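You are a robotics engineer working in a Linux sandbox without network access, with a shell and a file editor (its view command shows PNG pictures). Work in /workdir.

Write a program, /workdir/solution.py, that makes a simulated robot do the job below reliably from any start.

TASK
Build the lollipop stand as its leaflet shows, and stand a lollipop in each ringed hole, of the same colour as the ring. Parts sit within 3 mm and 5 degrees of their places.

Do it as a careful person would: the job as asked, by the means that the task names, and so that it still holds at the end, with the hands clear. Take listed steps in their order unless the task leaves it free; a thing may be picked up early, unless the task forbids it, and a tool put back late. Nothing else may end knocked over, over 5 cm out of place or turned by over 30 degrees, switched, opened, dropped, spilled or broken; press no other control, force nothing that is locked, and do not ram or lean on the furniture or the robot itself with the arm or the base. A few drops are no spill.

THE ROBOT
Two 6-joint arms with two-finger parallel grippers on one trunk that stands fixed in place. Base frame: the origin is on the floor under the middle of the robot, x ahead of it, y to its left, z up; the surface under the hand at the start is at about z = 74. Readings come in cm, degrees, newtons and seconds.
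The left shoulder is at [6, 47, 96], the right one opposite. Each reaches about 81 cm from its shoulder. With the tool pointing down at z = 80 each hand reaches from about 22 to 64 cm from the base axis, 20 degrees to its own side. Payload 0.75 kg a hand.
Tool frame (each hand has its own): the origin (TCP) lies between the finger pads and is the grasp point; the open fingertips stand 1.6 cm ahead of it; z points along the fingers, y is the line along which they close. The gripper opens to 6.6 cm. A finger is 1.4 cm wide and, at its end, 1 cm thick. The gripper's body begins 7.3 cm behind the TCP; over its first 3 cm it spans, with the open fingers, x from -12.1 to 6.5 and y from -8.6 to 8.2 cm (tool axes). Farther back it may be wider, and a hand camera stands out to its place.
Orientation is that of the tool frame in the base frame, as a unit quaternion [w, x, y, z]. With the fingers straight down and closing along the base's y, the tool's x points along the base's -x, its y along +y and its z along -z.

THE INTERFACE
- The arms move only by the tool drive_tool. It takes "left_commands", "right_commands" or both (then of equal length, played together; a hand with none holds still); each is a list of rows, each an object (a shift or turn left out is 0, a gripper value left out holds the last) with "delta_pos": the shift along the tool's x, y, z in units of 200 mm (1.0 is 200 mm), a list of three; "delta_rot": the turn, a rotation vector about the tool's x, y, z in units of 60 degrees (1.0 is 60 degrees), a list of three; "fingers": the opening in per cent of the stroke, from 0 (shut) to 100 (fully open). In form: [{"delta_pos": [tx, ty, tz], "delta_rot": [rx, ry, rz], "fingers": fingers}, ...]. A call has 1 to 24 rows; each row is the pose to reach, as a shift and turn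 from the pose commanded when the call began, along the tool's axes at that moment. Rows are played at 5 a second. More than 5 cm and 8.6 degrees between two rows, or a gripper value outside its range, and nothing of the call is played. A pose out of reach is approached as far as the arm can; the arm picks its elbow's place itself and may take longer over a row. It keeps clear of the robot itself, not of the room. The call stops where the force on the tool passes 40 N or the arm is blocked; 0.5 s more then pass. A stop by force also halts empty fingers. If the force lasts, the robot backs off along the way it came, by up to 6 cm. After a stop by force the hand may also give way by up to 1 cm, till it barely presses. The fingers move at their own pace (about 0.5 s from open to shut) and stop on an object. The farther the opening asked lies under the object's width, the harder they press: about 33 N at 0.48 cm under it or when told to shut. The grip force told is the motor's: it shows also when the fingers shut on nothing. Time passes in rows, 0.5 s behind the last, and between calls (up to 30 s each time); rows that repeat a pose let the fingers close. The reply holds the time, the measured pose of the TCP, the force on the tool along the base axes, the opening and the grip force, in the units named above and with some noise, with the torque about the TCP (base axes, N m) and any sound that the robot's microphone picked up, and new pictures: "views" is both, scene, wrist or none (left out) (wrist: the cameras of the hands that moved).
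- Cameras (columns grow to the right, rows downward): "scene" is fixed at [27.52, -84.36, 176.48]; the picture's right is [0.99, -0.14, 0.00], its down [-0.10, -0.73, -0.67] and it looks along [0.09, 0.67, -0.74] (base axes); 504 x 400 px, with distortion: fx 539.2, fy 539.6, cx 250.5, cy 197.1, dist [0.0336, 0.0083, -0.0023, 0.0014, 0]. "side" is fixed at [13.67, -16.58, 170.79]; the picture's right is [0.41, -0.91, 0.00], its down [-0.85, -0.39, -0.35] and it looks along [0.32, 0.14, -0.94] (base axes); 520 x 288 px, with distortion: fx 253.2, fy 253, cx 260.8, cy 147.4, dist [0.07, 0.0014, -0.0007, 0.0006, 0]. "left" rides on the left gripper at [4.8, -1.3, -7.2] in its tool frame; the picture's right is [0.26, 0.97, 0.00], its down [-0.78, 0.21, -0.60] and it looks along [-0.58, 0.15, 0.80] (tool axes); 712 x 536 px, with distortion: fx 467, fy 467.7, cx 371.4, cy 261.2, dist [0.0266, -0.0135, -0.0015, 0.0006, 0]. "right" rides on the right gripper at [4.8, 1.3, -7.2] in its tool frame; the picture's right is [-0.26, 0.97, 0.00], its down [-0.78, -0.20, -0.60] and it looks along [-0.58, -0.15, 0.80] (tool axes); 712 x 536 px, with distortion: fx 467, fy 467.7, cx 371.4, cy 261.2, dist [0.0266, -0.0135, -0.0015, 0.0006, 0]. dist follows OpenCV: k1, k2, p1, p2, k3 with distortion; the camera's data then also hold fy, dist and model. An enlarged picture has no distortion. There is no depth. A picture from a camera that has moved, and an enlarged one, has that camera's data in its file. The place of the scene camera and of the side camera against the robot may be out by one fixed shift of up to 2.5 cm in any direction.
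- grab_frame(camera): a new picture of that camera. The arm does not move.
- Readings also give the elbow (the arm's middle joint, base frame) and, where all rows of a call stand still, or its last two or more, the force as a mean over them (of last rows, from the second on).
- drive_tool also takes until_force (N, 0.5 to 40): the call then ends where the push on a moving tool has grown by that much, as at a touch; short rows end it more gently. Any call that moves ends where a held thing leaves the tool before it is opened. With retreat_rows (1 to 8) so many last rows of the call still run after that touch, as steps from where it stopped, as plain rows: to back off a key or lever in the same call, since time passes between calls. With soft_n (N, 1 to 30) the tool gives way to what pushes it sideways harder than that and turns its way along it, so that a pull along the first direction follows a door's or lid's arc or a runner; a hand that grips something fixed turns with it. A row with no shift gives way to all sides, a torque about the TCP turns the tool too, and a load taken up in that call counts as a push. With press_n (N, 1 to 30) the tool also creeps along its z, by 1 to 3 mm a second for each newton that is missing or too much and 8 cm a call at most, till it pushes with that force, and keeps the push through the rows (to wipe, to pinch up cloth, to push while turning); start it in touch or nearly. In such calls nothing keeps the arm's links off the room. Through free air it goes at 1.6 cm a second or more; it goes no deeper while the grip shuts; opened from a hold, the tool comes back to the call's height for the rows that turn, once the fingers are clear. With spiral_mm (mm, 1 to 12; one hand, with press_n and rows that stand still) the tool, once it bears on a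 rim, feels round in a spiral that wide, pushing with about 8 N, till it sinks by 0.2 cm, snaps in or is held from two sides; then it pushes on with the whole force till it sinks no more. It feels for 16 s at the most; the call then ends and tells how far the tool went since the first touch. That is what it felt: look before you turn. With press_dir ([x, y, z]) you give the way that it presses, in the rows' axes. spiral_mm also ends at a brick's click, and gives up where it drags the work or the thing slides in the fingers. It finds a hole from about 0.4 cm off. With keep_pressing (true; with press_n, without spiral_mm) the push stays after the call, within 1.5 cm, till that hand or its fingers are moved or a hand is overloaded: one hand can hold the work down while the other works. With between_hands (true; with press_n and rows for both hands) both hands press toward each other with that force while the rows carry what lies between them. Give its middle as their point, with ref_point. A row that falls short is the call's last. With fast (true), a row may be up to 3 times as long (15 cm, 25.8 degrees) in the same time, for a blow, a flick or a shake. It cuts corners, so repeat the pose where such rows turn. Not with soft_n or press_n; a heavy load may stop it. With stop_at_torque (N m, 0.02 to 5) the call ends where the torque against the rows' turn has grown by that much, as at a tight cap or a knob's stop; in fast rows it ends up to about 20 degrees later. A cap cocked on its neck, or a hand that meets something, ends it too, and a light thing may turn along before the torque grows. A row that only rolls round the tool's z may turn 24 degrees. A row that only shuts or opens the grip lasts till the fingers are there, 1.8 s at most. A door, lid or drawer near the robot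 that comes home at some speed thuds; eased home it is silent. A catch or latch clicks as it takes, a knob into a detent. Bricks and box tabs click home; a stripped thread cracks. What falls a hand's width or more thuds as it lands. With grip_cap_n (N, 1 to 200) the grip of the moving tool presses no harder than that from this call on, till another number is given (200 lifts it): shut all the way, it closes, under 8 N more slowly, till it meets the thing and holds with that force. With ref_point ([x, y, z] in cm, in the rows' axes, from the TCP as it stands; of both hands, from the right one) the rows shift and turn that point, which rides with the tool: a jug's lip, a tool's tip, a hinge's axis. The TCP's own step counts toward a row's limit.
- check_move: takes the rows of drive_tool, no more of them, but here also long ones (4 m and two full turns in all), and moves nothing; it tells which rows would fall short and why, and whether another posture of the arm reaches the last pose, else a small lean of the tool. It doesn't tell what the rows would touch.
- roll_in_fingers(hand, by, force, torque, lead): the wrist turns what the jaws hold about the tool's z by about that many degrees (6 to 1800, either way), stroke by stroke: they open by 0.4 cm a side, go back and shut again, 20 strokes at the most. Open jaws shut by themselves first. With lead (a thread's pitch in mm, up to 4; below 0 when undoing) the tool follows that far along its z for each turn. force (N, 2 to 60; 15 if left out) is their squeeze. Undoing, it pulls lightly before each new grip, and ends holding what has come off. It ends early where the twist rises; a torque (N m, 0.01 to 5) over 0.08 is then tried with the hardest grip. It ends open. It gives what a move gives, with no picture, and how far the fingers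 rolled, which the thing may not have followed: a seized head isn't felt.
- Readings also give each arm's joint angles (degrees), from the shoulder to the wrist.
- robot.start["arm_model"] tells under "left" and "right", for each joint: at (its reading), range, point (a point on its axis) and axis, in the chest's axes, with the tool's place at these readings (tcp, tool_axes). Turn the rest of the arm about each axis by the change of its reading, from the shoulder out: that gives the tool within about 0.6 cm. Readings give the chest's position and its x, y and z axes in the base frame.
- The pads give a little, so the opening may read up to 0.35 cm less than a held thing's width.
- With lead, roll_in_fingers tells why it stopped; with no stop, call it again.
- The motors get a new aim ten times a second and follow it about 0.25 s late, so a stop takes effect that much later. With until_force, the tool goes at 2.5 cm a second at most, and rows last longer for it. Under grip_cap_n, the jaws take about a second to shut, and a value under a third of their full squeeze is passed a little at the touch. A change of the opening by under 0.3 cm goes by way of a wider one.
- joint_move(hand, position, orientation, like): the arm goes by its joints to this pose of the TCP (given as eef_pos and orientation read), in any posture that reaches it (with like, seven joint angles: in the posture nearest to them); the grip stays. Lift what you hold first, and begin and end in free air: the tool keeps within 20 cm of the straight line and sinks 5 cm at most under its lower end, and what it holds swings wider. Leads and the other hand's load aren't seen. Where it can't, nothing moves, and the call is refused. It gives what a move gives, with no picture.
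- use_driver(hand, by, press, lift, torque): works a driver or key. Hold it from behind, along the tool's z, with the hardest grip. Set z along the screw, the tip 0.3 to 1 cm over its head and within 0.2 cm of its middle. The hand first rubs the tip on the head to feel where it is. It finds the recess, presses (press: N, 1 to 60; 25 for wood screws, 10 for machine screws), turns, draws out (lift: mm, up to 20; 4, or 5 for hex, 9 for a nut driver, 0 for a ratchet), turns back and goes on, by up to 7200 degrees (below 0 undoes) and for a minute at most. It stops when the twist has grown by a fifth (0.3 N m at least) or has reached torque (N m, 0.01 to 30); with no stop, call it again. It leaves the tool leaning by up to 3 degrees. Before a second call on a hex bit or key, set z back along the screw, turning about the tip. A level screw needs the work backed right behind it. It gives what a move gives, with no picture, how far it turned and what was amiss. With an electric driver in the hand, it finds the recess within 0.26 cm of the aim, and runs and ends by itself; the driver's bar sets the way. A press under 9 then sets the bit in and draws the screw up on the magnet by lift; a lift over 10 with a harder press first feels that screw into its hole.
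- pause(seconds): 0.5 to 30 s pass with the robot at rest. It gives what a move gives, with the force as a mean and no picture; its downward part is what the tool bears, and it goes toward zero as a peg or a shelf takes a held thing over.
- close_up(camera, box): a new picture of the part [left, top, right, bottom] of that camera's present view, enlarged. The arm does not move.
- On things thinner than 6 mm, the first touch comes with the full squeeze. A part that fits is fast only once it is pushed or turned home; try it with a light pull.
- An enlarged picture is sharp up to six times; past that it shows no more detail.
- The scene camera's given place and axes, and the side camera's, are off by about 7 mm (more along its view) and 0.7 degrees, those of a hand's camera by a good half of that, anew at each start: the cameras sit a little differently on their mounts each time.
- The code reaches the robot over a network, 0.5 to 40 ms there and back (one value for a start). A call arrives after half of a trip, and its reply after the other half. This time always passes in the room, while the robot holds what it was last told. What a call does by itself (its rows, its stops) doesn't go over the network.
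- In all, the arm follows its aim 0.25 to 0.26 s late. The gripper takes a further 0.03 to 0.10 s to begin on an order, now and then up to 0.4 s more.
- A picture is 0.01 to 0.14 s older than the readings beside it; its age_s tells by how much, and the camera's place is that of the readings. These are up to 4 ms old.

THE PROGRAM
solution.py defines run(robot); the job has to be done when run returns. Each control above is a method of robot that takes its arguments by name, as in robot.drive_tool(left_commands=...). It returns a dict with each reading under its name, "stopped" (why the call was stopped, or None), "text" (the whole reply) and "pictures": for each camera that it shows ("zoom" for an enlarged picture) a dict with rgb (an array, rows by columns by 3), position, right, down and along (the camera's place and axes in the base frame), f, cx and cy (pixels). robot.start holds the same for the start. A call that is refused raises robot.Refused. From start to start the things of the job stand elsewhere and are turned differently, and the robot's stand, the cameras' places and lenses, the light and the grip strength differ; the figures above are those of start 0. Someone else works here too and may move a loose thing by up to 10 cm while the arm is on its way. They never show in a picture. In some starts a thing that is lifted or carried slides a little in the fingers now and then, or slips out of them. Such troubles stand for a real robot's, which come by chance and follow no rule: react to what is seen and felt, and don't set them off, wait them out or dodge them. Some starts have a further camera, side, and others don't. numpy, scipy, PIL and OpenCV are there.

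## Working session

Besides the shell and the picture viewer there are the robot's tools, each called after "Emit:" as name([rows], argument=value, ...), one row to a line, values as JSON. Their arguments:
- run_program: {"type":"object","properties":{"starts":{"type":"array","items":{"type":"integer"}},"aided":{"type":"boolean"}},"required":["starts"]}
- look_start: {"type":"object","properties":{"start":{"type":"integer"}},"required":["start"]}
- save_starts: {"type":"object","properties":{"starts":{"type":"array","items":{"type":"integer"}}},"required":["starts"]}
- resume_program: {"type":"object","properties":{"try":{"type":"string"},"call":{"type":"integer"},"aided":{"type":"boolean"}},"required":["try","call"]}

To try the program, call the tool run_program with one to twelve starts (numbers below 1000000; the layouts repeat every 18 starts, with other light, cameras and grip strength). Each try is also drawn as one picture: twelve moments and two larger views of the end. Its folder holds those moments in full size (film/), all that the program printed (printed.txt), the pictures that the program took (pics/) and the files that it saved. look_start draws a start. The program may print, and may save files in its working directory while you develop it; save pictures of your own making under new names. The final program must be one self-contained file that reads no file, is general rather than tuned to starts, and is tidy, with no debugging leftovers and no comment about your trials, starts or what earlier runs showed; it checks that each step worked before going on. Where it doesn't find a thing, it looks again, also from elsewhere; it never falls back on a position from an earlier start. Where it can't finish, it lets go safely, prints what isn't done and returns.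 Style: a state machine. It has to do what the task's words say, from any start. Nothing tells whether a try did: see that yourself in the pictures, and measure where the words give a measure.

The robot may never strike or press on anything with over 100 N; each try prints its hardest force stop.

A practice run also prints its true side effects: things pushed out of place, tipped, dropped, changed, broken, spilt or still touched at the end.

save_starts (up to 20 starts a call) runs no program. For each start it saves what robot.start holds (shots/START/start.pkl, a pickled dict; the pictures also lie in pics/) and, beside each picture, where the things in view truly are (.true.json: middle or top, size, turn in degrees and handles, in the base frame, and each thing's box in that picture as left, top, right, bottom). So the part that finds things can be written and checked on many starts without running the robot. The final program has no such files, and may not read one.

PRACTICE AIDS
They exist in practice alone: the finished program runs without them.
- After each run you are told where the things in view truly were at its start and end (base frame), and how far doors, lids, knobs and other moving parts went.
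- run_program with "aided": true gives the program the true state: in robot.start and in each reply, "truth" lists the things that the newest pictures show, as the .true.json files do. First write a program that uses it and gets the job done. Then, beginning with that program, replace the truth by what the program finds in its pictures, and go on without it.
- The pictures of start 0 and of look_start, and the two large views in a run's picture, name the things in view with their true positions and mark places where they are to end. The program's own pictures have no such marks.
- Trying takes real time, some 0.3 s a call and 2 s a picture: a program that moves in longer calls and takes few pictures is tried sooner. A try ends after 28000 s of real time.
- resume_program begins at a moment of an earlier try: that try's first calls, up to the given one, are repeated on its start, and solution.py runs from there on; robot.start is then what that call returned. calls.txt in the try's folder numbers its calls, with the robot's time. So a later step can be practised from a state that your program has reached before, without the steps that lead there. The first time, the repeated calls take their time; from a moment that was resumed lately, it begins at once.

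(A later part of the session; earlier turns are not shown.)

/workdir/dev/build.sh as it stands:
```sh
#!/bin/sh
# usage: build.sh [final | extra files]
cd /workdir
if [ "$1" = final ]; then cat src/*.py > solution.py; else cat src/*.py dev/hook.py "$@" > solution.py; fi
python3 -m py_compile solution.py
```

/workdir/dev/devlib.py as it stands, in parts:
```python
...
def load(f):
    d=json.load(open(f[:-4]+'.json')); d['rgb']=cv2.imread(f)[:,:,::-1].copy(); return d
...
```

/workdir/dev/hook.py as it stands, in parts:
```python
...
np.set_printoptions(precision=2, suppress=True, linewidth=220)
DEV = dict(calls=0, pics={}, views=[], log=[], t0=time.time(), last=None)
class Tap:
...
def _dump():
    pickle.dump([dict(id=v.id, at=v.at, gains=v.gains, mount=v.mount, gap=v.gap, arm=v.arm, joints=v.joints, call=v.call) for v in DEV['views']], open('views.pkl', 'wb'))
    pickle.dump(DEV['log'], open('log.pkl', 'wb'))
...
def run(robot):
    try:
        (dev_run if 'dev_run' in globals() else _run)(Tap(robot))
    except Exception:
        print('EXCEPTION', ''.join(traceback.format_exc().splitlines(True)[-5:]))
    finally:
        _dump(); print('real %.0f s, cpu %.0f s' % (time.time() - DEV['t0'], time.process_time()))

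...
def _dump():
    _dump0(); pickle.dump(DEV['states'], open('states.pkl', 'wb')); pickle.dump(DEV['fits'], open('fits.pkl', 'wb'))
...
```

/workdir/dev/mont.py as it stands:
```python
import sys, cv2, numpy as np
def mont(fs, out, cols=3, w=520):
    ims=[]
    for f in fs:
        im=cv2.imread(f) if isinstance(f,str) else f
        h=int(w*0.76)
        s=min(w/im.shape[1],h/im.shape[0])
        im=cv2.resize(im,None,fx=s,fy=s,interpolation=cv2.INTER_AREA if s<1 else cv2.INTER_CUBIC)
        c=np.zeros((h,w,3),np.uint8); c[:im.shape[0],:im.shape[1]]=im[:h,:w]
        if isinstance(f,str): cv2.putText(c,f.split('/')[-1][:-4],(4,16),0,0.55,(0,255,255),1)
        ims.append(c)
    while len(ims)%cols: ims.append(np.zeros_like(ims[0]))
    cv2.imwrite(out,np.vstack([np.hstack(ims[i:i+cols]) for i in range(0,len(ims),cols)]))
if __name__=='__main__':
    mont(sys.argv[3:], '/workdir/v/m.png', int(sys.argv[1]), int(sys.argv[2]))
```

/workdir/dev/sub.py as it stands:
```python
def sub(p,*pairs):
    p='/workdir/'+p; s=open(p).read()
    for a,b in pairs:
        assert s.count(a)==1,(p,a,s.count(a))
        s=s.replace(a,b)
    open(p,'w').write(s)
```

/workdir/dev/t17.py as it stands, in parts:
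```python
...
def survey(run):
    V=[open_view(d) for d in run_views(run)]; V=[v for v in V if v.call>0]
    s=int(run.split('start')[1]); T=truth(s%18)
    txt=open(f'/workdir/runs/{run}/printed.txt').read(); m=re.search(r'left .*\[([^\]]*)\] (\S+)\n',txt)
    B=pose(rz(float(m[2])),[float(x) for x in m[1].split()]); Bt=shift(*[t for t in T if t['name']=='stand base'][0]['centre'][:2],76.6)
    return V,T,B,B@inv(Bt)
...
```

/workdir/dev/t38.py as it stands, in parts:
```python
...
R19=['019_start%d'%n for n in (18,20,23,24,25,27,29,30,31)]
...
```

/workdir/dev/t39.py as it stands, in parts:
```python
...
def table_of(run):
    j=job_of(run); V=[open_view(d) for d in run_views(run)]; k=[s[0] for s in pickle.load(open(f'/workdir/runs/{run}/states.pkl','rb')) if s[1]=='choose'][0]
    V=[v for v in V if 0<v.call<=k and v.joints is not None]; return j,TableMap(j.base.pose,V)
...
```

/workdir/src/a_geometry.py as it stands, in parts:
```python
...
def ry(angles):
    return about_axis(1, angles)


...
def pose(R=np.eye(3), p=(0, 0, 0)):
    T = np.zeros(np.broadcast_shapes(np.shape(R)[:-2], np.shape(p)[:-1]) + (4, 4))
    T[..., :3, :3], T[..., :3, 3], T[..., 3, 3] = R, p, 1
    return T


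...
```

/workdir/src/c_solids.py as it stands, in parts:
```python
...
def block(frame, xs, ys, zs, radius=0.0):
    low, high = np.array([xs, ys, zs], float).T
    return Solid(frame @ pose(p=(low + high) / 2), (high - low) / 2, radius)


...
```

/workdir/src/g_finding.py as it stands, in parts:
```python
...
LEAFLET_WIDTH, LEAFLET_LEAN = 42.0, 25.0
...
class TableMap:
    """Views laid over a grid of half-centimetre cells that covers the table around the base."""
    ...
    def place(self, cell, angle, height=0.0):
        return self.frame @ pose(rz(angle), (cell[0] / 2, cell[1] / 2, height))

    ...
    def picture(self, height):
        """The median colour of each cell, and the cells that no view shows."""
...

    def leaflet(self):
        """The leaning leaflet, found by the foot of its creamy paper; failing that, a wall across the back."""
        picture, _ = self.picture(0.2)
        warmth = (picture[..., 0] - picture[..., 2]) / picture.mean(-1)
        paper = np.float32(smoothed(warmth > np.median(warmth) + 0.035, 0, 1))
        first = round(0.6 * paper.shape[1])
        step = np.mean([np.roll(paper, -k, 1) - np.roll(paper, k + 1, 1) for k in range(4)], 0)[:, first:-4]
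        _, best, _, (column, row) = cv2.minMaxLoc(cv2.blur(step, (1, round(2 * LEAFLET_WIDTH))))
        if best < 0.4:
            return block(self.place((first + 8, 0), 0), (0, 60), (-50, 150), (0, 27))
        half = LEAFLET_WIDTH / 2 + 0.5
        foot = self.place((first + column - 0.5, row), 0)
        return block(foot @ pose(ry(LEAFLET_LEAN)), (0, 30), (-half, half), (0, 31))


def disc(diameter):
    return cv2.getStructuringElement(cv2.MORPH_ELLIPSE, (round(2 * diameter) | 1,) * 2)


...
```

```bash
cd /workdir; cat src/k_job.py
```

```text
# ---------------------------------------------------------------- the job

MOST_SETBACKS, MOST_LOOKS, MOST_TRIES = 10, 3, 4
SLIDING = (0, 0, 1), (0.3, 0.3, 0)  # how far the stand may have turned and slid on the table
SURVEY = ((-13, 5), (-13, 18), (-12, 32), (1, 34), (12, 34), (22, 30), (11, 18), (12, 5))


def spread_out(postures, costs, count, taken):
    """Picks postures that are at ease and differ as much as they can, in a short order."""
    scale = np.array([25, 15, 20, 50, 25, 90])
    chosen = []
    for _ in range(count):
        distance = np.min([norm((postures - q) / scale) for q in [taken, *chosen]], 0)
        chosen.append(postures[np.argmax(distance - costs)])
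    ordered = [taken]
    while chosen:
        ordered.append(chosen.pop(np.argmin([np.abs(q - ordered[-1]).max() for q in chosen])))
    return ordered[1:]


class Job:
    """The state machine: each state is a method that returns the next one, or raises a Setback."""

    def __init__(self, robot):
        self.arms = [Arm(robot, 'right'), Arm(robot, 'left')]
        self.bench = Bench(self.arms)
        self.base = self.bench.base
        self.chance = np.random.default_rng(0)
        self.is_calibrated = False
        self.views, self.looks = [], 0
        self.move, self.postures, self.tries = None, [], 0

    def work(self, state):
        """Runs the states. It gives up after too many setbacks in a row without a further seat filled."""
        setbacks, most_filled = 0, 0
        while state:
            try:
                state = state()
            except Setback as setback:
                print(f'Setback: {setback}.')
                filled = sum(seat.part is not None for seat in self.bench.seats)
                setbacks, most_filled = 1 if filled > most_filled else setbacks + 1, max(filled, most_filled)
                state = self.recover if setbacks < MOST_SETBACKS else self.finish

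    # -- getting about and looking

    def other(self, arm):
        return self.arms[arm is self.arms[0]]

    def obstacles(self, arm):
        """What the arm must keep clear of. Until the table is mapped, it counts as covered with tall things."""
        solids = [self.other(arm).solid()]
        if self.base.pose is None:
            return solids + [ROBOT_BODY, table_top(16), block(WORLD, (50, 120), (-100, 100), (0, TABLE + 30))]
        if self.bench.table is None:
            solids += [block(self.base.pose, (14, 60), (-100, 100), (-3, 26)), table_top(14.5)]
        return solids + self.bench.solids()

    def park(self, arm):
        goal = arm.chain.joints(pose(tool_axes(0, 30, 0), (38, arm.side * 50, TABLE + 32)))
        goal[3:] = 0, 60, np.clip(arm.read[5], -120, 120)
        if np.abs(goal - arm.read)[:3].max() > 8:
            arm.travel(goal, self.obstacles(arm))

    def sight_postures(self, arm, target, distances, leans, rolls=(0, 180), steepest=50):
        poses = np.concatenate([arm.viewpoints(target, d, leans, rolls) for d in distances])
        slant = angle_between((poses @ arm.camera)[:, :3, 3] - target, UP)
        q, strain, room = arm.rate(poses, self.obstacles(arm) + [table_top(14.5)])
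        good = (room > 2) & (slant < steepest)
        return q[good], strain[good], slant[good]

    def look_at(self, arm, target, slant=0):
        """A view of a point from about this far off the vertical, or None if the arm can't get one."""
        q, strain, slants = self.sight_postures(arm, target, (34, 40, 46), np.arange(-15, 76, 10))
        if not len(q):
            return None
        costs = strain + np.abs(slants - slant) / 25 + np.abs(q - arm.read).max(1) / 120
        arm.travel(q[np.argmin(costs)], self.obstacles(arm), FULL_GAP, look=True)
        return arm.view()

    def look_around(self, arm):
        """Looks at each part of the table on the arm's side; each further round goes to other viewpoints."""
        for x, y in SURVEY:
            target = apply(self.base.pose, (x, arm.side * y, -Base.size[2]))
            around = target + [(0, 0, 0), (5, 0, 0), (-5, 0, 0), (0, 5, 0), (0, -5, 0)]
            if np.min(sum(view.shows(around, 45) for view in self.views)) < 3 + 2 * self.looks:
                aside = self.chance.uniform(-4, 4, 3) * [1, 1, 0] * bool(self.looks)
                self.views += filter(None, [self.look_at(arm, target + aside, 15 * self.looks)])

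    def look_at_stand(self, arm):
        """Two views of the stand, from which its place is brought up to date."""
        targets = apply(self.base.pose, [(-3, 0, 4), (-3, 8 * arm.side, 4)])
        views = list(filter(None, [self.look_at(arm, target, slant) for target, slant in zip(targets, (40, 25))]))
        fits = [fit for view in views for fit in [find_board(self.base, view, self.base.pose[2, 3])] if fit]
        if not fits:
            raise Setback('the base is not where it was')
        self.bench.move_stand(self.base, max(fits, key=Fit.matched).pose)
        fit = fit_outline(self.base.outline, views, self.base.pose, doubt(0.01, 0.01) + doubt(*SLIDING), (12, 8, 4, 3))
        self.bench.move_stand(self.base, fit.pose)
        return views

    # -- states: getting to know the table

    def find_base(self):
        def views():
            yield from (arm.view() for arm in self.arms)
            for x, y in ((45, 0), (45, -20), (45, 20), (32, 0), (58, 0)):
                arm = self.arms[y > 0]
                self.park(self.other(arm))
                yield self.look_at(arm, np.array([x, y, TABLE]), self.chance.uniform(0, 30))
        for view in filter(None, views()):
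            fit = find_board(self.base, view, TABLE + Base.size[2])
            if fit:
                self.base.pose = levelled(fit.pose)
                return self.calibrate_arms
        raise Setback('the base is not to be seen')

    def calibrate_arms(self):
        """Each camera views the base from many postures, which tells how far its arm's readings are out."""
        self.views, sightings = [], []
        for arm in self.arms:
            self.park(self.other(arm))
            middle = apply(self.base.pose, (-1.5, 0, 0))
            q, strain, _ = self.sight_postures(arm, middle, (24, 30), np.arange(-10, 71, 10), range(-135, 181, 45), 40)
            for goal in spread_out(q, 0.7 * strain, 8, arm.read) if len(q) else ():
                arm.travel(goal, self.obstacles(arm), look=True)
                view = arm.view()
                self.views.append(view)
                fit = find_board(self.base, view, self.base.pose[2, 3])
                if fit:
                    sightings.append((view, Fit(view.local(fit.pose), fit.information, fit.counts)))
            if sum(view.arm == arm.name for view, _ in sightings) < 4:
                raise Setback(f'the {arm.name} camera has too few views of the base')
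            self.base.pose, misfits = calibrate(self.arms, sightings, self.base.pose)
            dev_print(arm.name, misfits, arm.errors, self.base.pose[:3, 3], heading(self.base.pose[:3, 0]))
            if np.median(misfits) > 3:
                raise Setback(f'the views of the {arm.name} camera disagree')
            for view in self.views:
                viewer = self.arms[view.arm == 'left']
                view.at = viewer.chain.tool(view.joints) @ viewer.camera
            self.look_around(arm)
        self.is_calibrated = True
        return self.find_parts

    def survey(self):
        for arm in self.arms:
            self.park(self.other(arm))
            if not self.views:
                self.views = self.look_at_stand(arm)
                self.bench.check_seats(self.views)
            self.look_around(arm)
        return self.find_parts

    def find_parts(self):
        self.bench.find_parts(self.views)
        self.looks += 1
        if self.bench.missing() and self.looks < MOST_LOOKS:
            return self.survey
        self.views, self.looks = [], 0
        return self.choose

    # -- states: moving one part

    def choose(self):
        self.move, self.postures, self.tries = None, [], 0
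        if all(seat.part for seat in self.bench.seats):
            return self.inspect
        move = self.bench.next_move()
        if not move < NO_MOVE:
            raise Setback('no part that is next in turn can be reached')
        self.move = move
        return self.approach

    def approach(self):
        """Brings the open fingers before the part and takes a close look at it."""
        move = self.move
        arm, part, tool = move.arm, move.part, move.part.pose @ inv(move.held)
        self.park(self.other(arm))
        arm.travel(arm.joints(tool @ shift(z=-APPROACH)), self.obstacles(arm), move.hold.opening)
        arm.arrive(tool @ shift(z=-3), -2 * tool[:3, 2], look=True)
        hinge = pose(p=part.pose[:3, 3])
        fit = part.refit([arm.view()], part.pose, doubt((0.7, 0.7, 8), (0.4, 0.4, 0.1), inv(part.pose) @ hinge), hinge)
        if not part.is_seen(fit):
            raise Setback(f'the {part.name} is not where it was')
        part.pose = fit.pose
        return self.grasp

    def grasp(self):
        move = self.move
        arm, part, tool = move.arm, move.part, move.part.pose @ inv(move.held)
        for _ in range(3):
            arm.arrive(tool, -2.5 * tool[:3, 2])
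            if norm(arm.tool[:3, 3] - tool[:3, 3]) < 0.2:
                break
        arm.set_gap(0)
        dev_print('     gap', arm.gap, 'miss', arm.tool[:3, 3] - tool[:3, 3])
        if not move.hold.is_filled(arm.gap):
            raise Setback(f'the fingers missed the {part.name}')
        part.pose = None
        self.carry_as(move.held)
        arm.slide(shift(z=LIFT) @ arm.tool, look=bool(move.seat))
        self.check_grip()
        if move.seat:
            self.measure_held([arm.view()], (2, 4, 2), (0.3, 0.1, 0.3))
        return self.carry

    def check_grip(self):
        if not self.move.hold.is_filled(self.move.arm.gap):
            raise Setback(f'the {self.move.part.name} has slipped out of the fingers')

    def carry_as(self, held):
        spheres = self.move.part.spheres()
        self.move.held = held
        self.move.arm.load = np.column_stack([apply(held, spheres[:, :3]), spheres[:, 3]])

    def measure_held(self, views, turn, slide):
        """Finds how the part sits in the fingers, between which it may have turned and slid by about so much."""
        arm, part, held = self.move.arm, self.move.part, self.move.held
        self.check_grip()
        fit = part.refit(views, arm.tool @ held, doubt(turn, slide, inv(held) @ shift(z=PAD)),
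                         arm.tool @ pose(rx(-90), PAD * UP))
        if fit.matched() < 0.25 * fit.total(())[1] - 3:
            raise Setback(f'the {part.name} is not in the hand as it was')
        self.carry_as(inv(arm.tool) @ fit.pose)
        return fit

    def carry(self):
        move = self.move
        arm, height = move.arm, 2.5 + move.part.depth * bool(move.seat)
        arm.travel(arm.joints(shift(z=height) @ move.goal @ inv(move.held)), self.obstacles(arm))
        self.check_grip()
        return self.line_up if move.seat else self.lay_down

    def lay_down(self):
        move = self.move
        move.arm.arrive(shift(z=0.1) @ move.goal @ inv(move.held), 2 * UP)
        self.check_grip()
        return self.release

    def line_up(self):
        """Measures where the part and its seat are, and holds it over the seat."""
        move = self.move
        self.tries += 1
        if self.tries > MOST_TRIES:
            raise Setback(f'the {move.part.name} does not go into its seat')
        if isinstance(move.part, Lollipop):
            self.sight_tip()
        else:
            move.arm.arrive(shift(z=move.part.depth + 1.0) @ move.goal @ inv(move.held), 1.5 * UP, look=True)
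            self.measure_held([move.arm.view()], (1, 4, 1), (0.3, 0.05, 0.3))
            self.postures = self.postures or self.lookouts()
            self.measure_held(self.watch(2), 2, 0.3)
        for _ in range(5):
            move.arm.arrive(shift(z=move.part.depth + 0.6) @ move.goal @ inv(move.held), 1.5 * UP)
            dev_note(self, 'hover')
            if norm(self.offsets()[:, :2]).max() < 0.12:
                break
        return self.insert

    def sight_tip(self):
        """Measures a lollipop and its hole by the hand's own camera, with the tip showing against the ring."""
        move = self.move
        arm, part = move.arm, move.part

        def from_hole(tool):
            eye, mouth = (tool @ arm.camera)[:3, 3], self.mouths()[0]
            ray = apply(tool @ move.held, -part.length * UP) - eye
            return eye + ray * (mouth[2] - eye[2]) / ray[2] - mouth

        for _ in range(4):
            tool = shift(z=part.depth + 1.5) @ move.goal @ inv(move.held)
            beside = 0.9 * unit(tool[:3, 1] * [1, 1, 0]) * np.sign(arm.camera[1, 3])
            arm.arrive(pose(p=beside - from_hole(tool)) @ tool, 1.5 * UP, look=True)
            view = arm.view()
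            fit = self.measure_held([view], (2, 4, 2), (0.3, 0.05, 0.3))
            self.anchor(view, True)
            dev_print('     tip at', from_hole(arm.tool), 'beside', beside, 'pitch %.1f' % pitch(-move.held[:3, 2]), move.held[:3, 3])
            if fit.matched('tip') >= 4 and norm(from_hole(arm.tool) - beside) < 0.3:
                return
        raise Setback(f'the tip of the {part.name} is not to be seen')

    def lookouts(self):
        """Two postures from which the free hand's camera sees the seat and the held part from different sides."""
        move = self.move
        arm, watcher, board = move.arm, self.other(move.arm), move.seat.board
        mouths = self.mouths()
        target = mouths.mean(0) + UP
        poses = np.concatenate([watcher.viewpoints(target, d, np.arange(-30, 91, 10), range(-135, 181, 45))
                                for d in (21, 27, 34)])
        eyes = (poses @ watcher.camera)[:, :3, 3]
        slant = angle_between(eyes - target, UP)
        poses, eyes, slant = (values[(slant > 25) & (slant < 72)] for values in (poses, eyes, slant))
        tool = move.goal @ inv(move.held)
        sweep = [arm.solid(arm.joints(T)) for T in (tool, tool @ shift(z=-APPROACH))]
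        q, strain, room = watcher.rate(poses, self.obstacles(watcher) + sweep)
        good = room > 3
        q, poses, eyes, costs = q[good], poses[good], eyes[good], strain[good] + ((slant[good] - 52) / 25) ** 2
        if not len(q):
            raise Setback(f'the {watcher.name} camera has no view of the seat')
        blockers = [Cloud(*arm.spheres(arm.read, load=NO_LOAD)), *self.bench.things(board)]
        rim = apply(board.pose, np.vstack([edge.points[::12] for edge in board.edges]))
        outline = apply(arm.tool, arm.load[:, :3])
        outline = outline[norm(outline - arm.tool[:3, 3]) > 2.5]
        held = move.part.solids(arm.tool @ move.held)
        sights = (mouths + 0.5 * UP, blockers, 3), (rim, blockers + held, 5), (outline, blockers, 3)
        for points, solids, weight in sights:
            costs += weight * (1 - np.mean(is_in_sight(eyes, points, solids) & watcher.pictures(poses, points), 1))
        costs += (norm(eyes - target) / 30) ** 2
        apart = angle_between((eyes - target)[:, None], eyes - target)
        pairs = costs[:, None] + costs + (np.maximum(45 - apart, 0) / 15) ** 2 + cdist(q, q, 'chebyshev') / 200
        return list(q[list(np.unravel_index(np.argmin(pairs), pairs.shape))])

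    def watch(self, count):
        """Views from so many of the lookouts, the nearest first."""
        watcher, views = self.other(self.move.arm), []
        for q in sorted(self.postures, key=lambda q: np.abs(q - watcher.read).max())[:count]:
            if np.abs(q - watcher.read).max() > 4:
                watcher.travel(q, self.obstacles(watcher), FULL_GAP, look=True)
            views.append(self.anchor(watcher.view(), not views))
        return views

    def anchor(self, view, may_have_slid):
        """Sets a view right by the seat's board, after bringing the stand's place up to date if it may have slid."""
        board = self.move.seat.board
        covariance = doubt(0.15, 0.08) + may_have_slid * doubt(*SLIDING)
        fit = fit_outline(board.outline, [view], board.pose, covariance, (24, 14, 8, 4, 3), 1.2)
        if fit.matched(*board.rings) < 18:
            raise Setback(f'the {board.name} is not where it was')
        if may_have_slid:
            self.move.goal = self.bench.move_stand(board, fit.pose) @ self.move.goal
        view.at = board.pose @ inv(fit.pose) @ view.at
        return view

    def mouths(self):
        return apply(self.move.seat.board.pose, self.move.seat.mouths)

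    def offsets(self):
        """How far the held part is from home, at each point where it goes into its seat."""
        move = self.move
        return apply(move.arm.tool @ move.held @ inv(move.goal), self.mouths()) - self.mouths()

    def insert(self):
        """Lowers the part into its seat, with a light push and a wiggle where it catches."""
        move = self.move
        arm, part, tool, mouth = move.arm, move.part, move.goal @ inv(move.held), self.mouths().mean(0)
        arm.arrive(shift(z=part.depth - 0.4) @ tool, 1.5 * UP, learn=0)
        dev_note(self, 'entry')
        arm.bear(shift(z=part.depth / 3 + part.drop) @ tool, np.zeros((2, 3)), mouth)
        dev_note(self, 'half')
        for down, sideways in part.pushes:
            wiggle = rz(np.arange(0, 720 * bool(sideways), 60))[:, :, 0] * sideways
            arm.bear(shift(z=part.drop) @ tool, np.vstack([wiggle, np.zeros((2, 3))]) - down * UP, mouth)
            dev_note(self, f'push {down}')
            if self.offsets()[:, 2].max() < 0.1 + 2 * part.drop:
                break
        if self.offsets()[:, 2].max() > 0.5 + part.drop:
            arm.slide(shift(z=part.depth + 1.5 - self.offsets()[:, 2].min()) @ arm.tool)
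            return self.line_up
        arm.bear(arm.tool, np.zeros((2, 3)), mouth)
        return self.release

    def release(self):
        move = self.move
        arm = move.arm
        move.part.pose, arm.load = move.goal, NO_LOAD
        arm.set_gap(move.hold.release)
        arm.slide(arm.tool @ shift(z=-APPROACH), look=bool(move.seat))
        return self.check if move.seat else self.choose

    def check(self):
        move = self.move
        move.seat.part = move.part
        if not self.bench.is_home(move.seat, [move.arm.view(), *self.watch(1)]):
            raise Setback(f'the {move.part.name} is not in its seat')
        return self.choose

    # -- states: putting things right, and ending

    def recover(self):
        """Gets the hands clear after a setback. A part that is still held is carried on; else all is found anew."""
        move = self.move
        if not self.is_calibrated:
            return self.find_base
        if move and len(move.arm.load) and move.hold.is_filled(move.arm.gap):
            self.back_off(move.arm, shift(z=3) @ move.arm.tool)
            return self.regain
        if move:
            self.move, move.arm.load = None, NO_LOAD
            self.bench.failures.append(move)
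            move.arm.set_gap(move.hold.opening)
            self.back_off(move.arm, move.arm.tool @ shift(z=-3))
        self.views = []
        return self.survey

    def back_off(self, arm, tool):
        if np.isfinite(arm.strain(arm.chain.joints(tool))) and tool[2, 3] < TABLE + 30:
            arm.slide(tool)

    def regain(self):
        """Finds the stand and the held part anew. After too many tries the part is laid down, to be taken afresh."""
        move, bench = self.move, self.bench
        self.tries += 1
        if self.tries <= MOST_TRIES:
            self.look_at_stand(self.other(move.arm))
            self.measure_held([move.arm.view()], (2, 8, 2), (0.6, 0.05, 0.6))
        self.park(self.other(move.arm))
        take, onward = Take(move.arm, move.part, move.hold, move.held[None], np.zeros(1)), NO_MOVE
        if move.seat and (self.tries <= MOST_TRIES or move.part.resting is None):
            onward, self.tries = bench.setting(take, move.seat, bench.solids()), self.tries % MOST_TRIES
        if not onward < NO_MOVE and move.part.resting is not None:
            bench.failures.append(move)
            onward = bench.laying(take, *bench.spots(move.part))
        if not onward < NO_MOVE:
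            onward = bench.letting_go(move)
        if not onward < NO_MOVE:
            raise Setback(f'there is no place for the {move.part.name}')
        self.move, self.postures = onward, []
        return self.carry

    def inspect(self):
        arm = self.arms[self.chance.integers(2)]
        self.park(self.other(arm))
        self.views = self.look_at_stand(arm)
        return self.finish if self.bench.check_seats(self.views) else self.survey

    def finish(self):
        """Lets go of what is still held, takes the hands clear and tells what is not done."""
        for arm in self.arms:
            with contextlib.suppress(Setback):
                if len(arm.load):
                    move = self.bench.letting_go(self.move)
                    if move < NO_MOVE:
                        arm.travel(arm.joints(move.goal @ inv(move.held)), self.obstacles(arm))
                    arm.load = NO_LOAD
                if self.move and self.move.arm is arm:
                    arm.set_gap(min(arm.gap + 1.1, FULL_GAP))
                    self.back_off(arm, arm.tool @ shift(z=-APPROACH))
                self.park(arm)
        empty = [seat.name for seat in self.bench.seats if seat.part is None]
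        print('Not in place: ' + ', '.join(empty) + '.' if empty else 'The stand is built and filled.')


def run(robot):
    job = Job(robot)
    job.work(job.find_base)
```

```bash
cd /workdir/dev; cat t38.py; cat t39.py; cat t40.py; cat t23.py; cat world.py; cat sub.py
```

```text
from t27 import *
import t34
def job_of(run):
    S=[s for s in pickle.load(open(f'/workdir/runs/{run}/states.pkl','rb')) if s[1]=='choose'][0]
    return U(io.BytesIO(zlib.decompress(S[2]))).load()[0]
R19=['019_start%d'%n for n in (18,20,23,24,25,27,29,30,31)]
if __name__=='__main__':
    ims=[]
    for r in R19:
        j=job_of(r); im=t34.plan_view(j.bench,'%s L%d'%(r[-2:],int(r[-2:])%18)); ims.append(cv2.resize(im,None,fx=.66,fy=.66,interpolation=cv2.INTER_AREA))
    cv2.imwrite('/workdir/v/m.png',np.vstack([np.hstack(ims[k:k+3]) for k in range(0,9,3)]))
from t38 import *
def table_of(run):
    j=job_of(run); V=[open_view(d) for d in run_views(run)]; k=[s[0] for s in pickle.load(open(f'/workdir/runs/{run}/states.pkl','rb')) if s[1]=='choose'][0]
    V=[v for v in V if 0<v.call<=k and v.joints is not None]; return j,TableMap(j.base.pose,V)
def up(im): return cv2.resize(np.clip(np.nan_to_num(im),0,255).astype(np.uint8).transpose(1,0,2)[::-1,::-1,::-1],None,fx=3,fy=3,interpolation=cv2.INTER_NEAREST)
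if __name__=='__main__':
  rows=[]
  for r in ('019_start18','019_start23','019_start27','019_start29'):
    j,t=table_of(r); L=[]
    for v in t.views:
        c,s=v.colours_at(t.points+2*UP); L.append(np.where(s[...,None],c,np.nan))
    L=np.array(L); lv=L.mean(-1); o=np.argsort(np.where(np.isfinite(lv),-lv,1),0); n=np.isfinite(lv).sum(0); k=np.take_along_axis(o,(n//5)[None],0)
    rows.append(np.hstack([up(t.picture(1.0)),up(t.picture(0.2)),up(np.take_along_axis(L,k[...,None],0)[0])]))
  cv2.imwrite('/workdir/v/m.png',np.vstack(rows))
from t39 import *
import t17
for r in R19+t17.RUNS:
    if r in R19: j,t=table_of(r); B=j.base.pose; known=j.bench.things()[len(j.bench.clutter):]
    else: V,T,B,W=t17.survey(r); t=TableMap(B,V); b=Base('b'); b.pose=B; known=b.solids()
    C,m=t.clutter(known); out=[]
    for s in C[:-2]:
        F=inv(B)@s.frame; h=np.array(s.half[:2]); out.append('%s a%.0f'%(F[:2,3].round(1),(heading(F[:3,0])+45)%90-45))
    T=[x for x in truth(int(r.split('start')[1])%18)]; bc=[x for x in T if x['name']=='stand base'][0]['centre']; out+=['(%s a%.0f)'%((np.array(x['centre'])-bc)[:2].round(1),(x['yaw']+45)%90-45) for x in T if x['name']=='parts holder']
    s=C[-1]; foot=apply(inv(B)@s.frame,(-s.half[0],0,-s.half[2])); print(r,'leaflet',foot[:2].round(1),s.half[1],'|','; '.join(out))
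from world import *
def dry(b,verbose=True):
    out=[]
    for k in range(30):
        if all(s.part for s in b.seats): break
        t0=time.time(); m=b.next_move()
        if not m<NO_MOVE: print('   STUCK',[s.name for s in b.seats if not s.part]); break
        if verbose: print('  %-16s'%m.part.name,m.part.pose[:2,3].round(),say(m),'h%d'%m.part.holds.index(m.hold),'%.1fs'%(time.time()-t0))
        out.append(m.part.name[:3]+('' if m.seat else '*')+m.arm.name[0]+'%.0f'%m.cost)
        m.part.pose=m.goal
        if m.seat: m.seat.part=m.part
    print(' '.join(out))
if __name__=='__main__':
  for n in map(int,sys.argv[1:]):
    b=true_bench(n); print('==',n,b.base.pose[:2,3],end=' '); dry(b,len(sys.argv)<4)
from devlib import *
class Fake:
    def __init__(s,n): s.start=shot(n)
def true_bench(n):
    T=truth(n); R=Fake(n); arms=[Arm(R,'right'),Arm(R,'left')]; b=Bench(arms)
    by={t['name']:t for t in T}
    b.base.pose=pose(rz(by['stand base']['yaw']+90),by['stand base']['centre'][:2]+[76.6])
    t=by['stand shelf']; b.shelf.pose=pose(rz(t['yaw']+90),t['centre'][:2]+[75.8])
    t=by['lollipop sign']; b.sign.pose=pose(rz(t['yaw']+90)@ry(2),t['centre'])@shift(z=-4.45)
    for p,t in zip(b.posts,[t for t in T if t['name']=='stand post']): p.pose=pose(p=t['centre'])
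    for L in b.lollipops:
        t=by.get(L.name)
        if t: L.pose=pose(rz(t['yaw']+90)@ry(-t['tilt']),t['centre'])@shift(z=3.1)
        else: print('no truth for',L.name)
    b.table=TableMap(b.base.pose,[]); B=b.base.pose
    def blk(t,h): return block(pose(rz(t['yaw']),t['centre'][:2]+[74]),(-t['size'][0]/2,t['size'][0]/2),(-t['size'][1]/2,t['size'][1]/2),(0,h))
    if 'parts holder' not in by:
        t=by['lollipop sign']; by['parts holder']=dict(centre=list(np.array(t['centre'])+rz(t['yaw']+90)@[-4.7,0,0]),size=[15,14,2],yaw=t['yaw'])
    if 'lollipop holder' not in by: by['lollipop holder']=dict(centre=list(B[:3,3]+[0,21.5,0]),size=[11.2,24,2],yaw=-90)
    b.clutter=[blk(by['parts holder'],2.05),blk(by['lollipop holder'],2.05),block(B,(-11.5,11.5),(38.5,60),(-2.6,1.9)),block(B@pose(ry(25),(16.5,0,-2.6)),(0,30),(-21.5,21.5),(0,31))]
    b.marked=block(B,(-13,13),(-70,-34),(-2.6,-2.6))
    return b
def say(m):
    if not m.cost<np.inf: return '-'
    P=m.part.pose@inv(m.held); Q=m.goal@inv(m.held)
    f=lambda T:'az%4.0f ln%3.0f'%(heading(-T[:3,1])-90 if 0 else heading(np.cross(UP,T[:3,1])),np.degrees(np.arcsin(np.clip(T[:3,2]@unit(np.cross(UP,T[:3,1])),-1,1))))
    return '%s %.1f [%s > %s]%s'%(m.arm.name[0],m.cost,f(P),f(Q),'' if m.seat else ' to %s h%.0f'%(m.goal[:2,3].round(),heading(-m.goal[:3,2])))
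def sub(p,*pairs):
    p='/workdir/'+p; s=open(p).read()
    for a,b in pairs:
        assert s.count(a)==1,(p,a,s.count(a))
        s=s.replace(a,b)
    open(p,'w').write(s)
```

```bash
cd /workdir/dev; python3 - <<'E'
from sub import sub
sub('dev/hook.py',
("DEV = dict(calls=0", """import builtins
_LOG = open('log.txt', 'w'); _TAIL = []
def print(*a):
    builtins.print(*a, file=_LOG, flush=True); s = ' '.join(map(str, a)); _TAIL.append(s[:170])
    if s.startswith(('Setback', 'EXC', 'Not in', 'The stand', 'real')): builtins.print('[%d %.0fs]' % (DEV['calls'] + DEV['base_calls'], DEV['last']['clock']), s)
DEV = dict(calls=0"""),
("        _dump(); print('real", "        _dump(); builtins.print('filled', sum(s.part is not None for s in DEV['job'].bench.seats)); print('real"),
)
open('/workdir/dev/stop2.py','w').write("""
def _stop(job, name):
    DEV['rec'] = DEV.get('rec', 0) + (name == 'recover')
    return DEV['rec'] >= 2
DEV['stop'] = _stop
""")
open('/workdir/dev/stop1.py','w').write("""
DEV['stop'] = lambda job, name: name == 'recover'
""")
E
cat > t41.py <<'E'
from t39 import *
import t17
out=[]
for r in R19+t17.RUNS:
    if r in R19: j,t=table_of(r); B=j.base.pose
    else: V,T,B,W=t17.survey(r); t=TableMap(B,V)
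    P,u=t.picture(0.2); out.append((r,P,u))
pickle.dump(out,open('/tmp/leaf.pkl','wb'))
E
time python3 t41.py
cat > t42.py <<'E'
from devlib import *
out=pickle.load(open('/tmp/leaf.pkl','rb'))
def up(im): return cv2.resize(np.clip(np.nan_to_num(im),0,255).astype(np.uint8).transpose(1,0,2)[::-1,::-1,::-1],None,fx=2,fy=2,interpolation=cv2.INTER_NEAREST)
rows=[]
for r,P,u in out:
    P=P[:,50:]; w=(P[...,0]-P[...,2])/P.mean(-1); w=w-np.median(w)
    rows.append(np.hstack([up(P),up(np.dstack([128+w*1200]*3))]))
rows+= [0*rows[0]]*(20-len(rows))
cv2.imwrite('/workdir/v/m.png',np.hstack([np.vstack(rows[:10]),np.vstack(rows[10:])]))
print([r for r,_,_ in out])
E
rm -f /workdir/v/m.png; python3 t42.py
```

```text
['019_start18', '019_start20', '019_start23', '019_start24', '019_start25', '019_start27', '019_start29', '019_start30', '019_start31', '010_start0', '010_start10', '011_start1', '011_start13', '011_start17', '011_start2', '011_start3', '011_start4', '011_start6', '011_start7']
real	0m16.143s
user	0m14.844s
sys	0m1.430s
```

View /workdir/v/m.png

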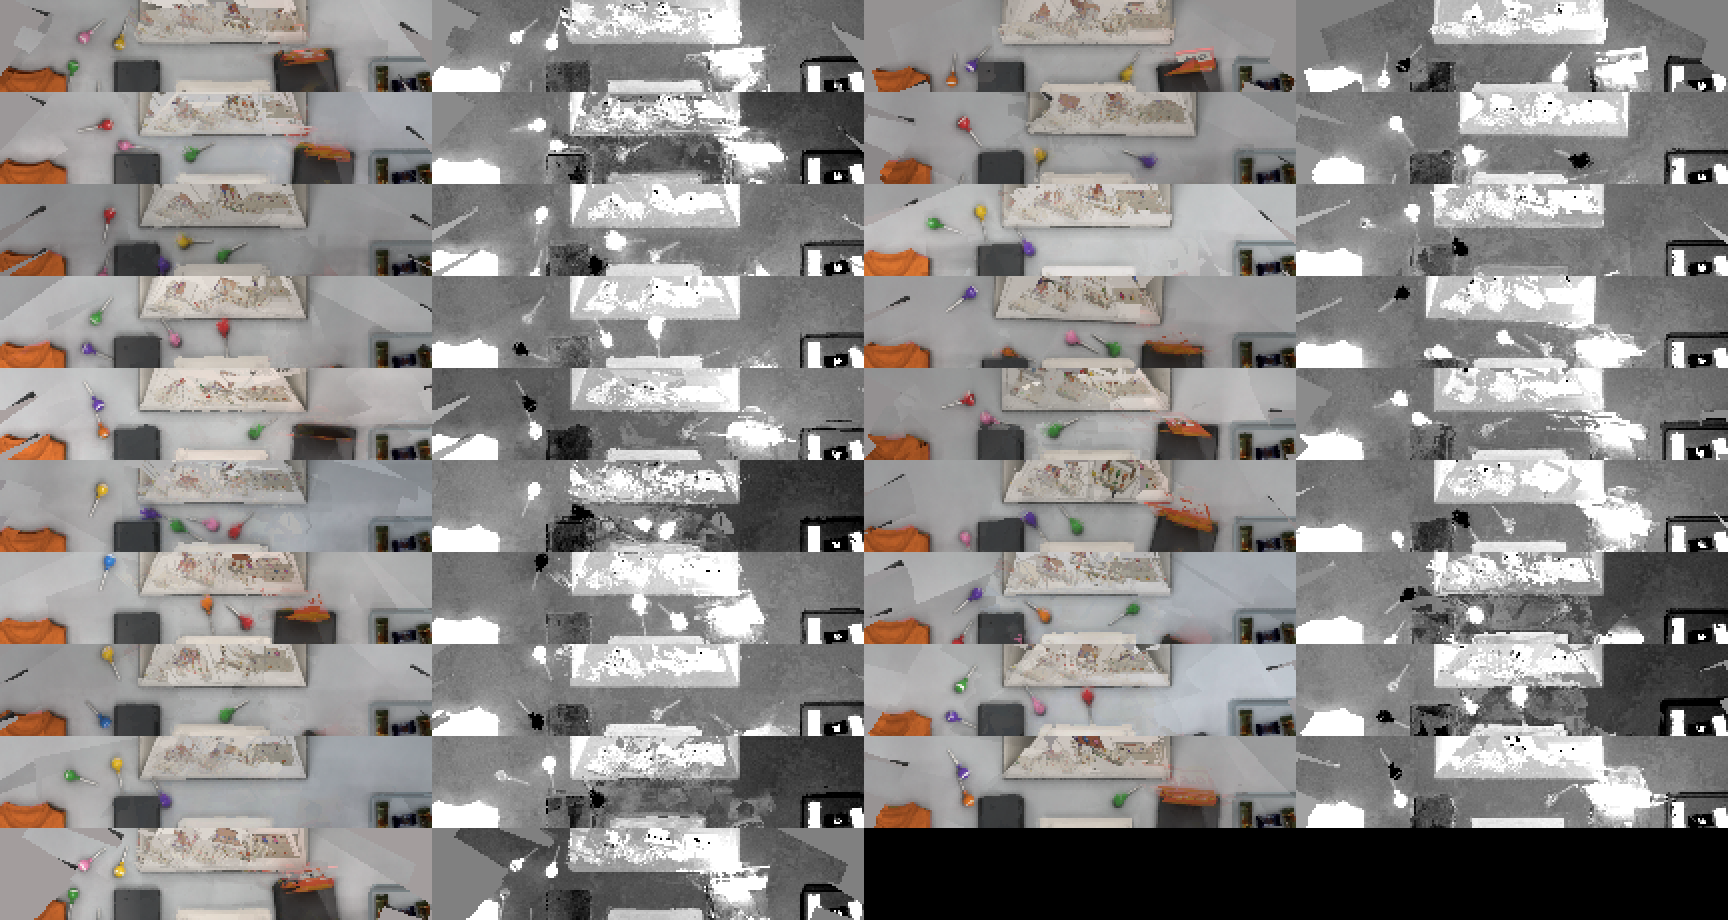

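```bash
cd /workdir/dev; cat > t43.py <<'E'
from devlib import *
out=pickle.load(open('/tmp/leaf.pkl','rb'))
for r,picture,u in out:
    warmth = np.float32((picture[..., 0] - picture[..., 2]) / picture.mean(-1))
    def step(axis):
        return np.clip((np.roll(warmth,-2,axis)-np.roll(warmth,2,axis))/0.04,-1,1)
    half=round(LEAFLET_WIDTH)
    foot=cv2.blur(step(1),(3,2*half))
    side=np.roll(cv2.blur(step(0),(12,3)),-8,1)
    score=foot+0.15*(np.roll(side,half,0)-np.roll(side,-half,0))
    first=round(0.6*picture.shape[1])
    _,best,_,(c,row)=cv2.minMaxLoc(score[:,first:-14])
    print(r,'%.2f'%best,(first+c)/2-20,row/2-52, '%.2f'%foot[row,first+c])
E
python3 t43.py
```

```text
019_start18 1.18 17.0 0.0 0.98
019_start20 1.06 17.0 0.0 0.81
019_start23 1.23 17.0 0.0 0.93
019_start24 1.11 17.0 0.0 0.81
019_start25 1.29 17.0 0.0 0.99
019_start27 1.16 17.0 0.0 0.91
019_start29 1.11 17.0 0.0 0.84
019_start30 1.30 17.0 0.0 1.00
019_start31 1.25 17.0 0.0 0.95
010_start0 1.17 16.5 0.0 0.93
010_start10 1.20 16.5 0.0 1.00
011_start1 1.29 17.0 -6.0 0.99
011_start13 1.24 17.0 0.0 0.95
011_start17 0.97 16.5 2.5 0.67
011_start2 1.15 17.0 0.0 0.85
011_start3 1.07 17.0 0.0 0.80
011_start4 1.12 17.0 0.0 0.85
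011_start6 1.08 17.0 0.0 0.79
011_start7 1.24 17.5 0.0 0.94
```

```bash
cd /workdir/dev; python3 - <<'E'
import re
s=open('/workdir/src/g_finding.py').read()
a=s.index("    def leaflet(self):"); b=s.index("def disc(")
s=s[:a]+'''    def leaflet(self):
        """The leaning leaflet, found by the foot and sides of its creamy paper; else a wall across the back."""
        picture, _ = self.picture(0.2)
        warmth = np.float32((picture[..., 0] - picture[..., 2]) / picture.mean(-1))
        sideways, backward = (np.clip((np.roll(warmth, -2, k) - np.roll(warmth, 2, k)) / 0.04, -1, 1) for k in (0, 1))
        cells, first = round(LEAFLET_WIDTH), round(0.6 * warmth.shape[1])
        side = np.roll(cv2.blur(sideways, (12, 3)), -8, 1)
        scores = cv2.blur(backward, (3, 2 * cells)) + 0.15 * (np.roll(side, cells, 0) - np.roll(side, -cells, 0))
        _, best, _, (column, row) = cv2.minMaxLoc(scores[:, first:-14])
        if best < 0.5:
            return block(self.place((first + 8, 0), 0), (0, 60), (-50, 150), (0, 27))
        foot, half = self.place((first + column - 1, row), 0), LEAFLET_WIDTH / 2 + 0.5
        return block(foot @ pose(ry(LEAFLET_LEAN)), (0, 30), (-half, half), (0, 31))


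'''+s[b:]
open('/workdir/src/g_finding.py','w').write(s)
E
./build.sh dev/stop2.py; python3 t40.py
```

```text
019_start18 leaflet [16.5  0. ] 21.5 | [-0. 22.] a-0; [  7.  -21.5] a6
019_start20 leaflet [16.5  0. ] 21.5 | [ 0.  21.5] a0; [  6. -25.] a-2
019_start23 leaflet [16.5  0. ] 21.5 | [-0.  21.5] a0; [ -4. -23.] a-4
019_start24 leaflet [16.5 -0. ] 21.5 | [ 0.  21.5] a0; [ -4.  -23.5] a21
019_start25 leaflet [16.5  0. ] 21.5 | [ 0.  21.5] a0; [  6. -26.] a-1; ([  5.8 -25.1] a-5)
019_start27 leaflet [16.5  0. ] 21.5 | [ 0.  21.5] a0; [ -8.  -25.5] a-7; ([ -7.9 -25.6] a-9)
019_start29 leaflet [16.5  0. ] 21.5 | [-0.  21.5] a0; [  5. -20.] a-2
019_start30 leaflet [16.5 -0. ] 21.5 | [ 0. 21.] a0; [ -3.5 -23.5] a-34; ([ -3.8 -23.8] a-33)
019_start31 leaflet [16.5  0. ] 21.5 | [ 0.  21.5] a0; [ -7. -25.] a19
010_start0 leaflet [16.  0.] 21.5 | [ 0.  21.5] a0; [  6.5 -19.5] a1
010_start10 leaflet [16.  0.] 21.5 | [ 0.  21.5] a0; [  5. -24.] a8; ([  4.9 -25.9] a7)
011_start1 leaflet [16.5 -6. ] 21.5 | [-0.  21.5] a0; [ -5. -23.] a13; ([ -4.9 -24.3] a14)
011_start13 leaflet [16.5 -0. ] 21.5 | [ 0. 22.] a0; [ -7.5 -24. ] a17
011_start17 leaflet [16.   2.5] 21.5 | [-5.5 21. ] a0; [  3. -19.] a-1; ([  3. -21.] a-1)
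011_start2 leaflet [16.5  0. ] 21.5 | [ 0.  21.5] a0; [  6. -25.] a-2
011_start3 leaflet [16.5  0. ] 21.5 | [-0. 22.] a0; [  5.5 -24. ] a-15; ([  6.1 -23.8] a-15)
011_start4 leaflet [16.5 -0. ] 21.5 | [ 0.  21.5] a0; [ -3.  -23.5] a-23; ([ -2.6 -23.3] a-24)
011_start6 leaflet [16.5 -0. ] 21.5 | [-0.  21.5] a0; [ -4.  -24.5] a22
011_start7 leaflet [17.  0.] 21.5 | [ 0.  21.5] a0; [  5. -25.] a-2; ([  5.8 -25.1] a-5)
```

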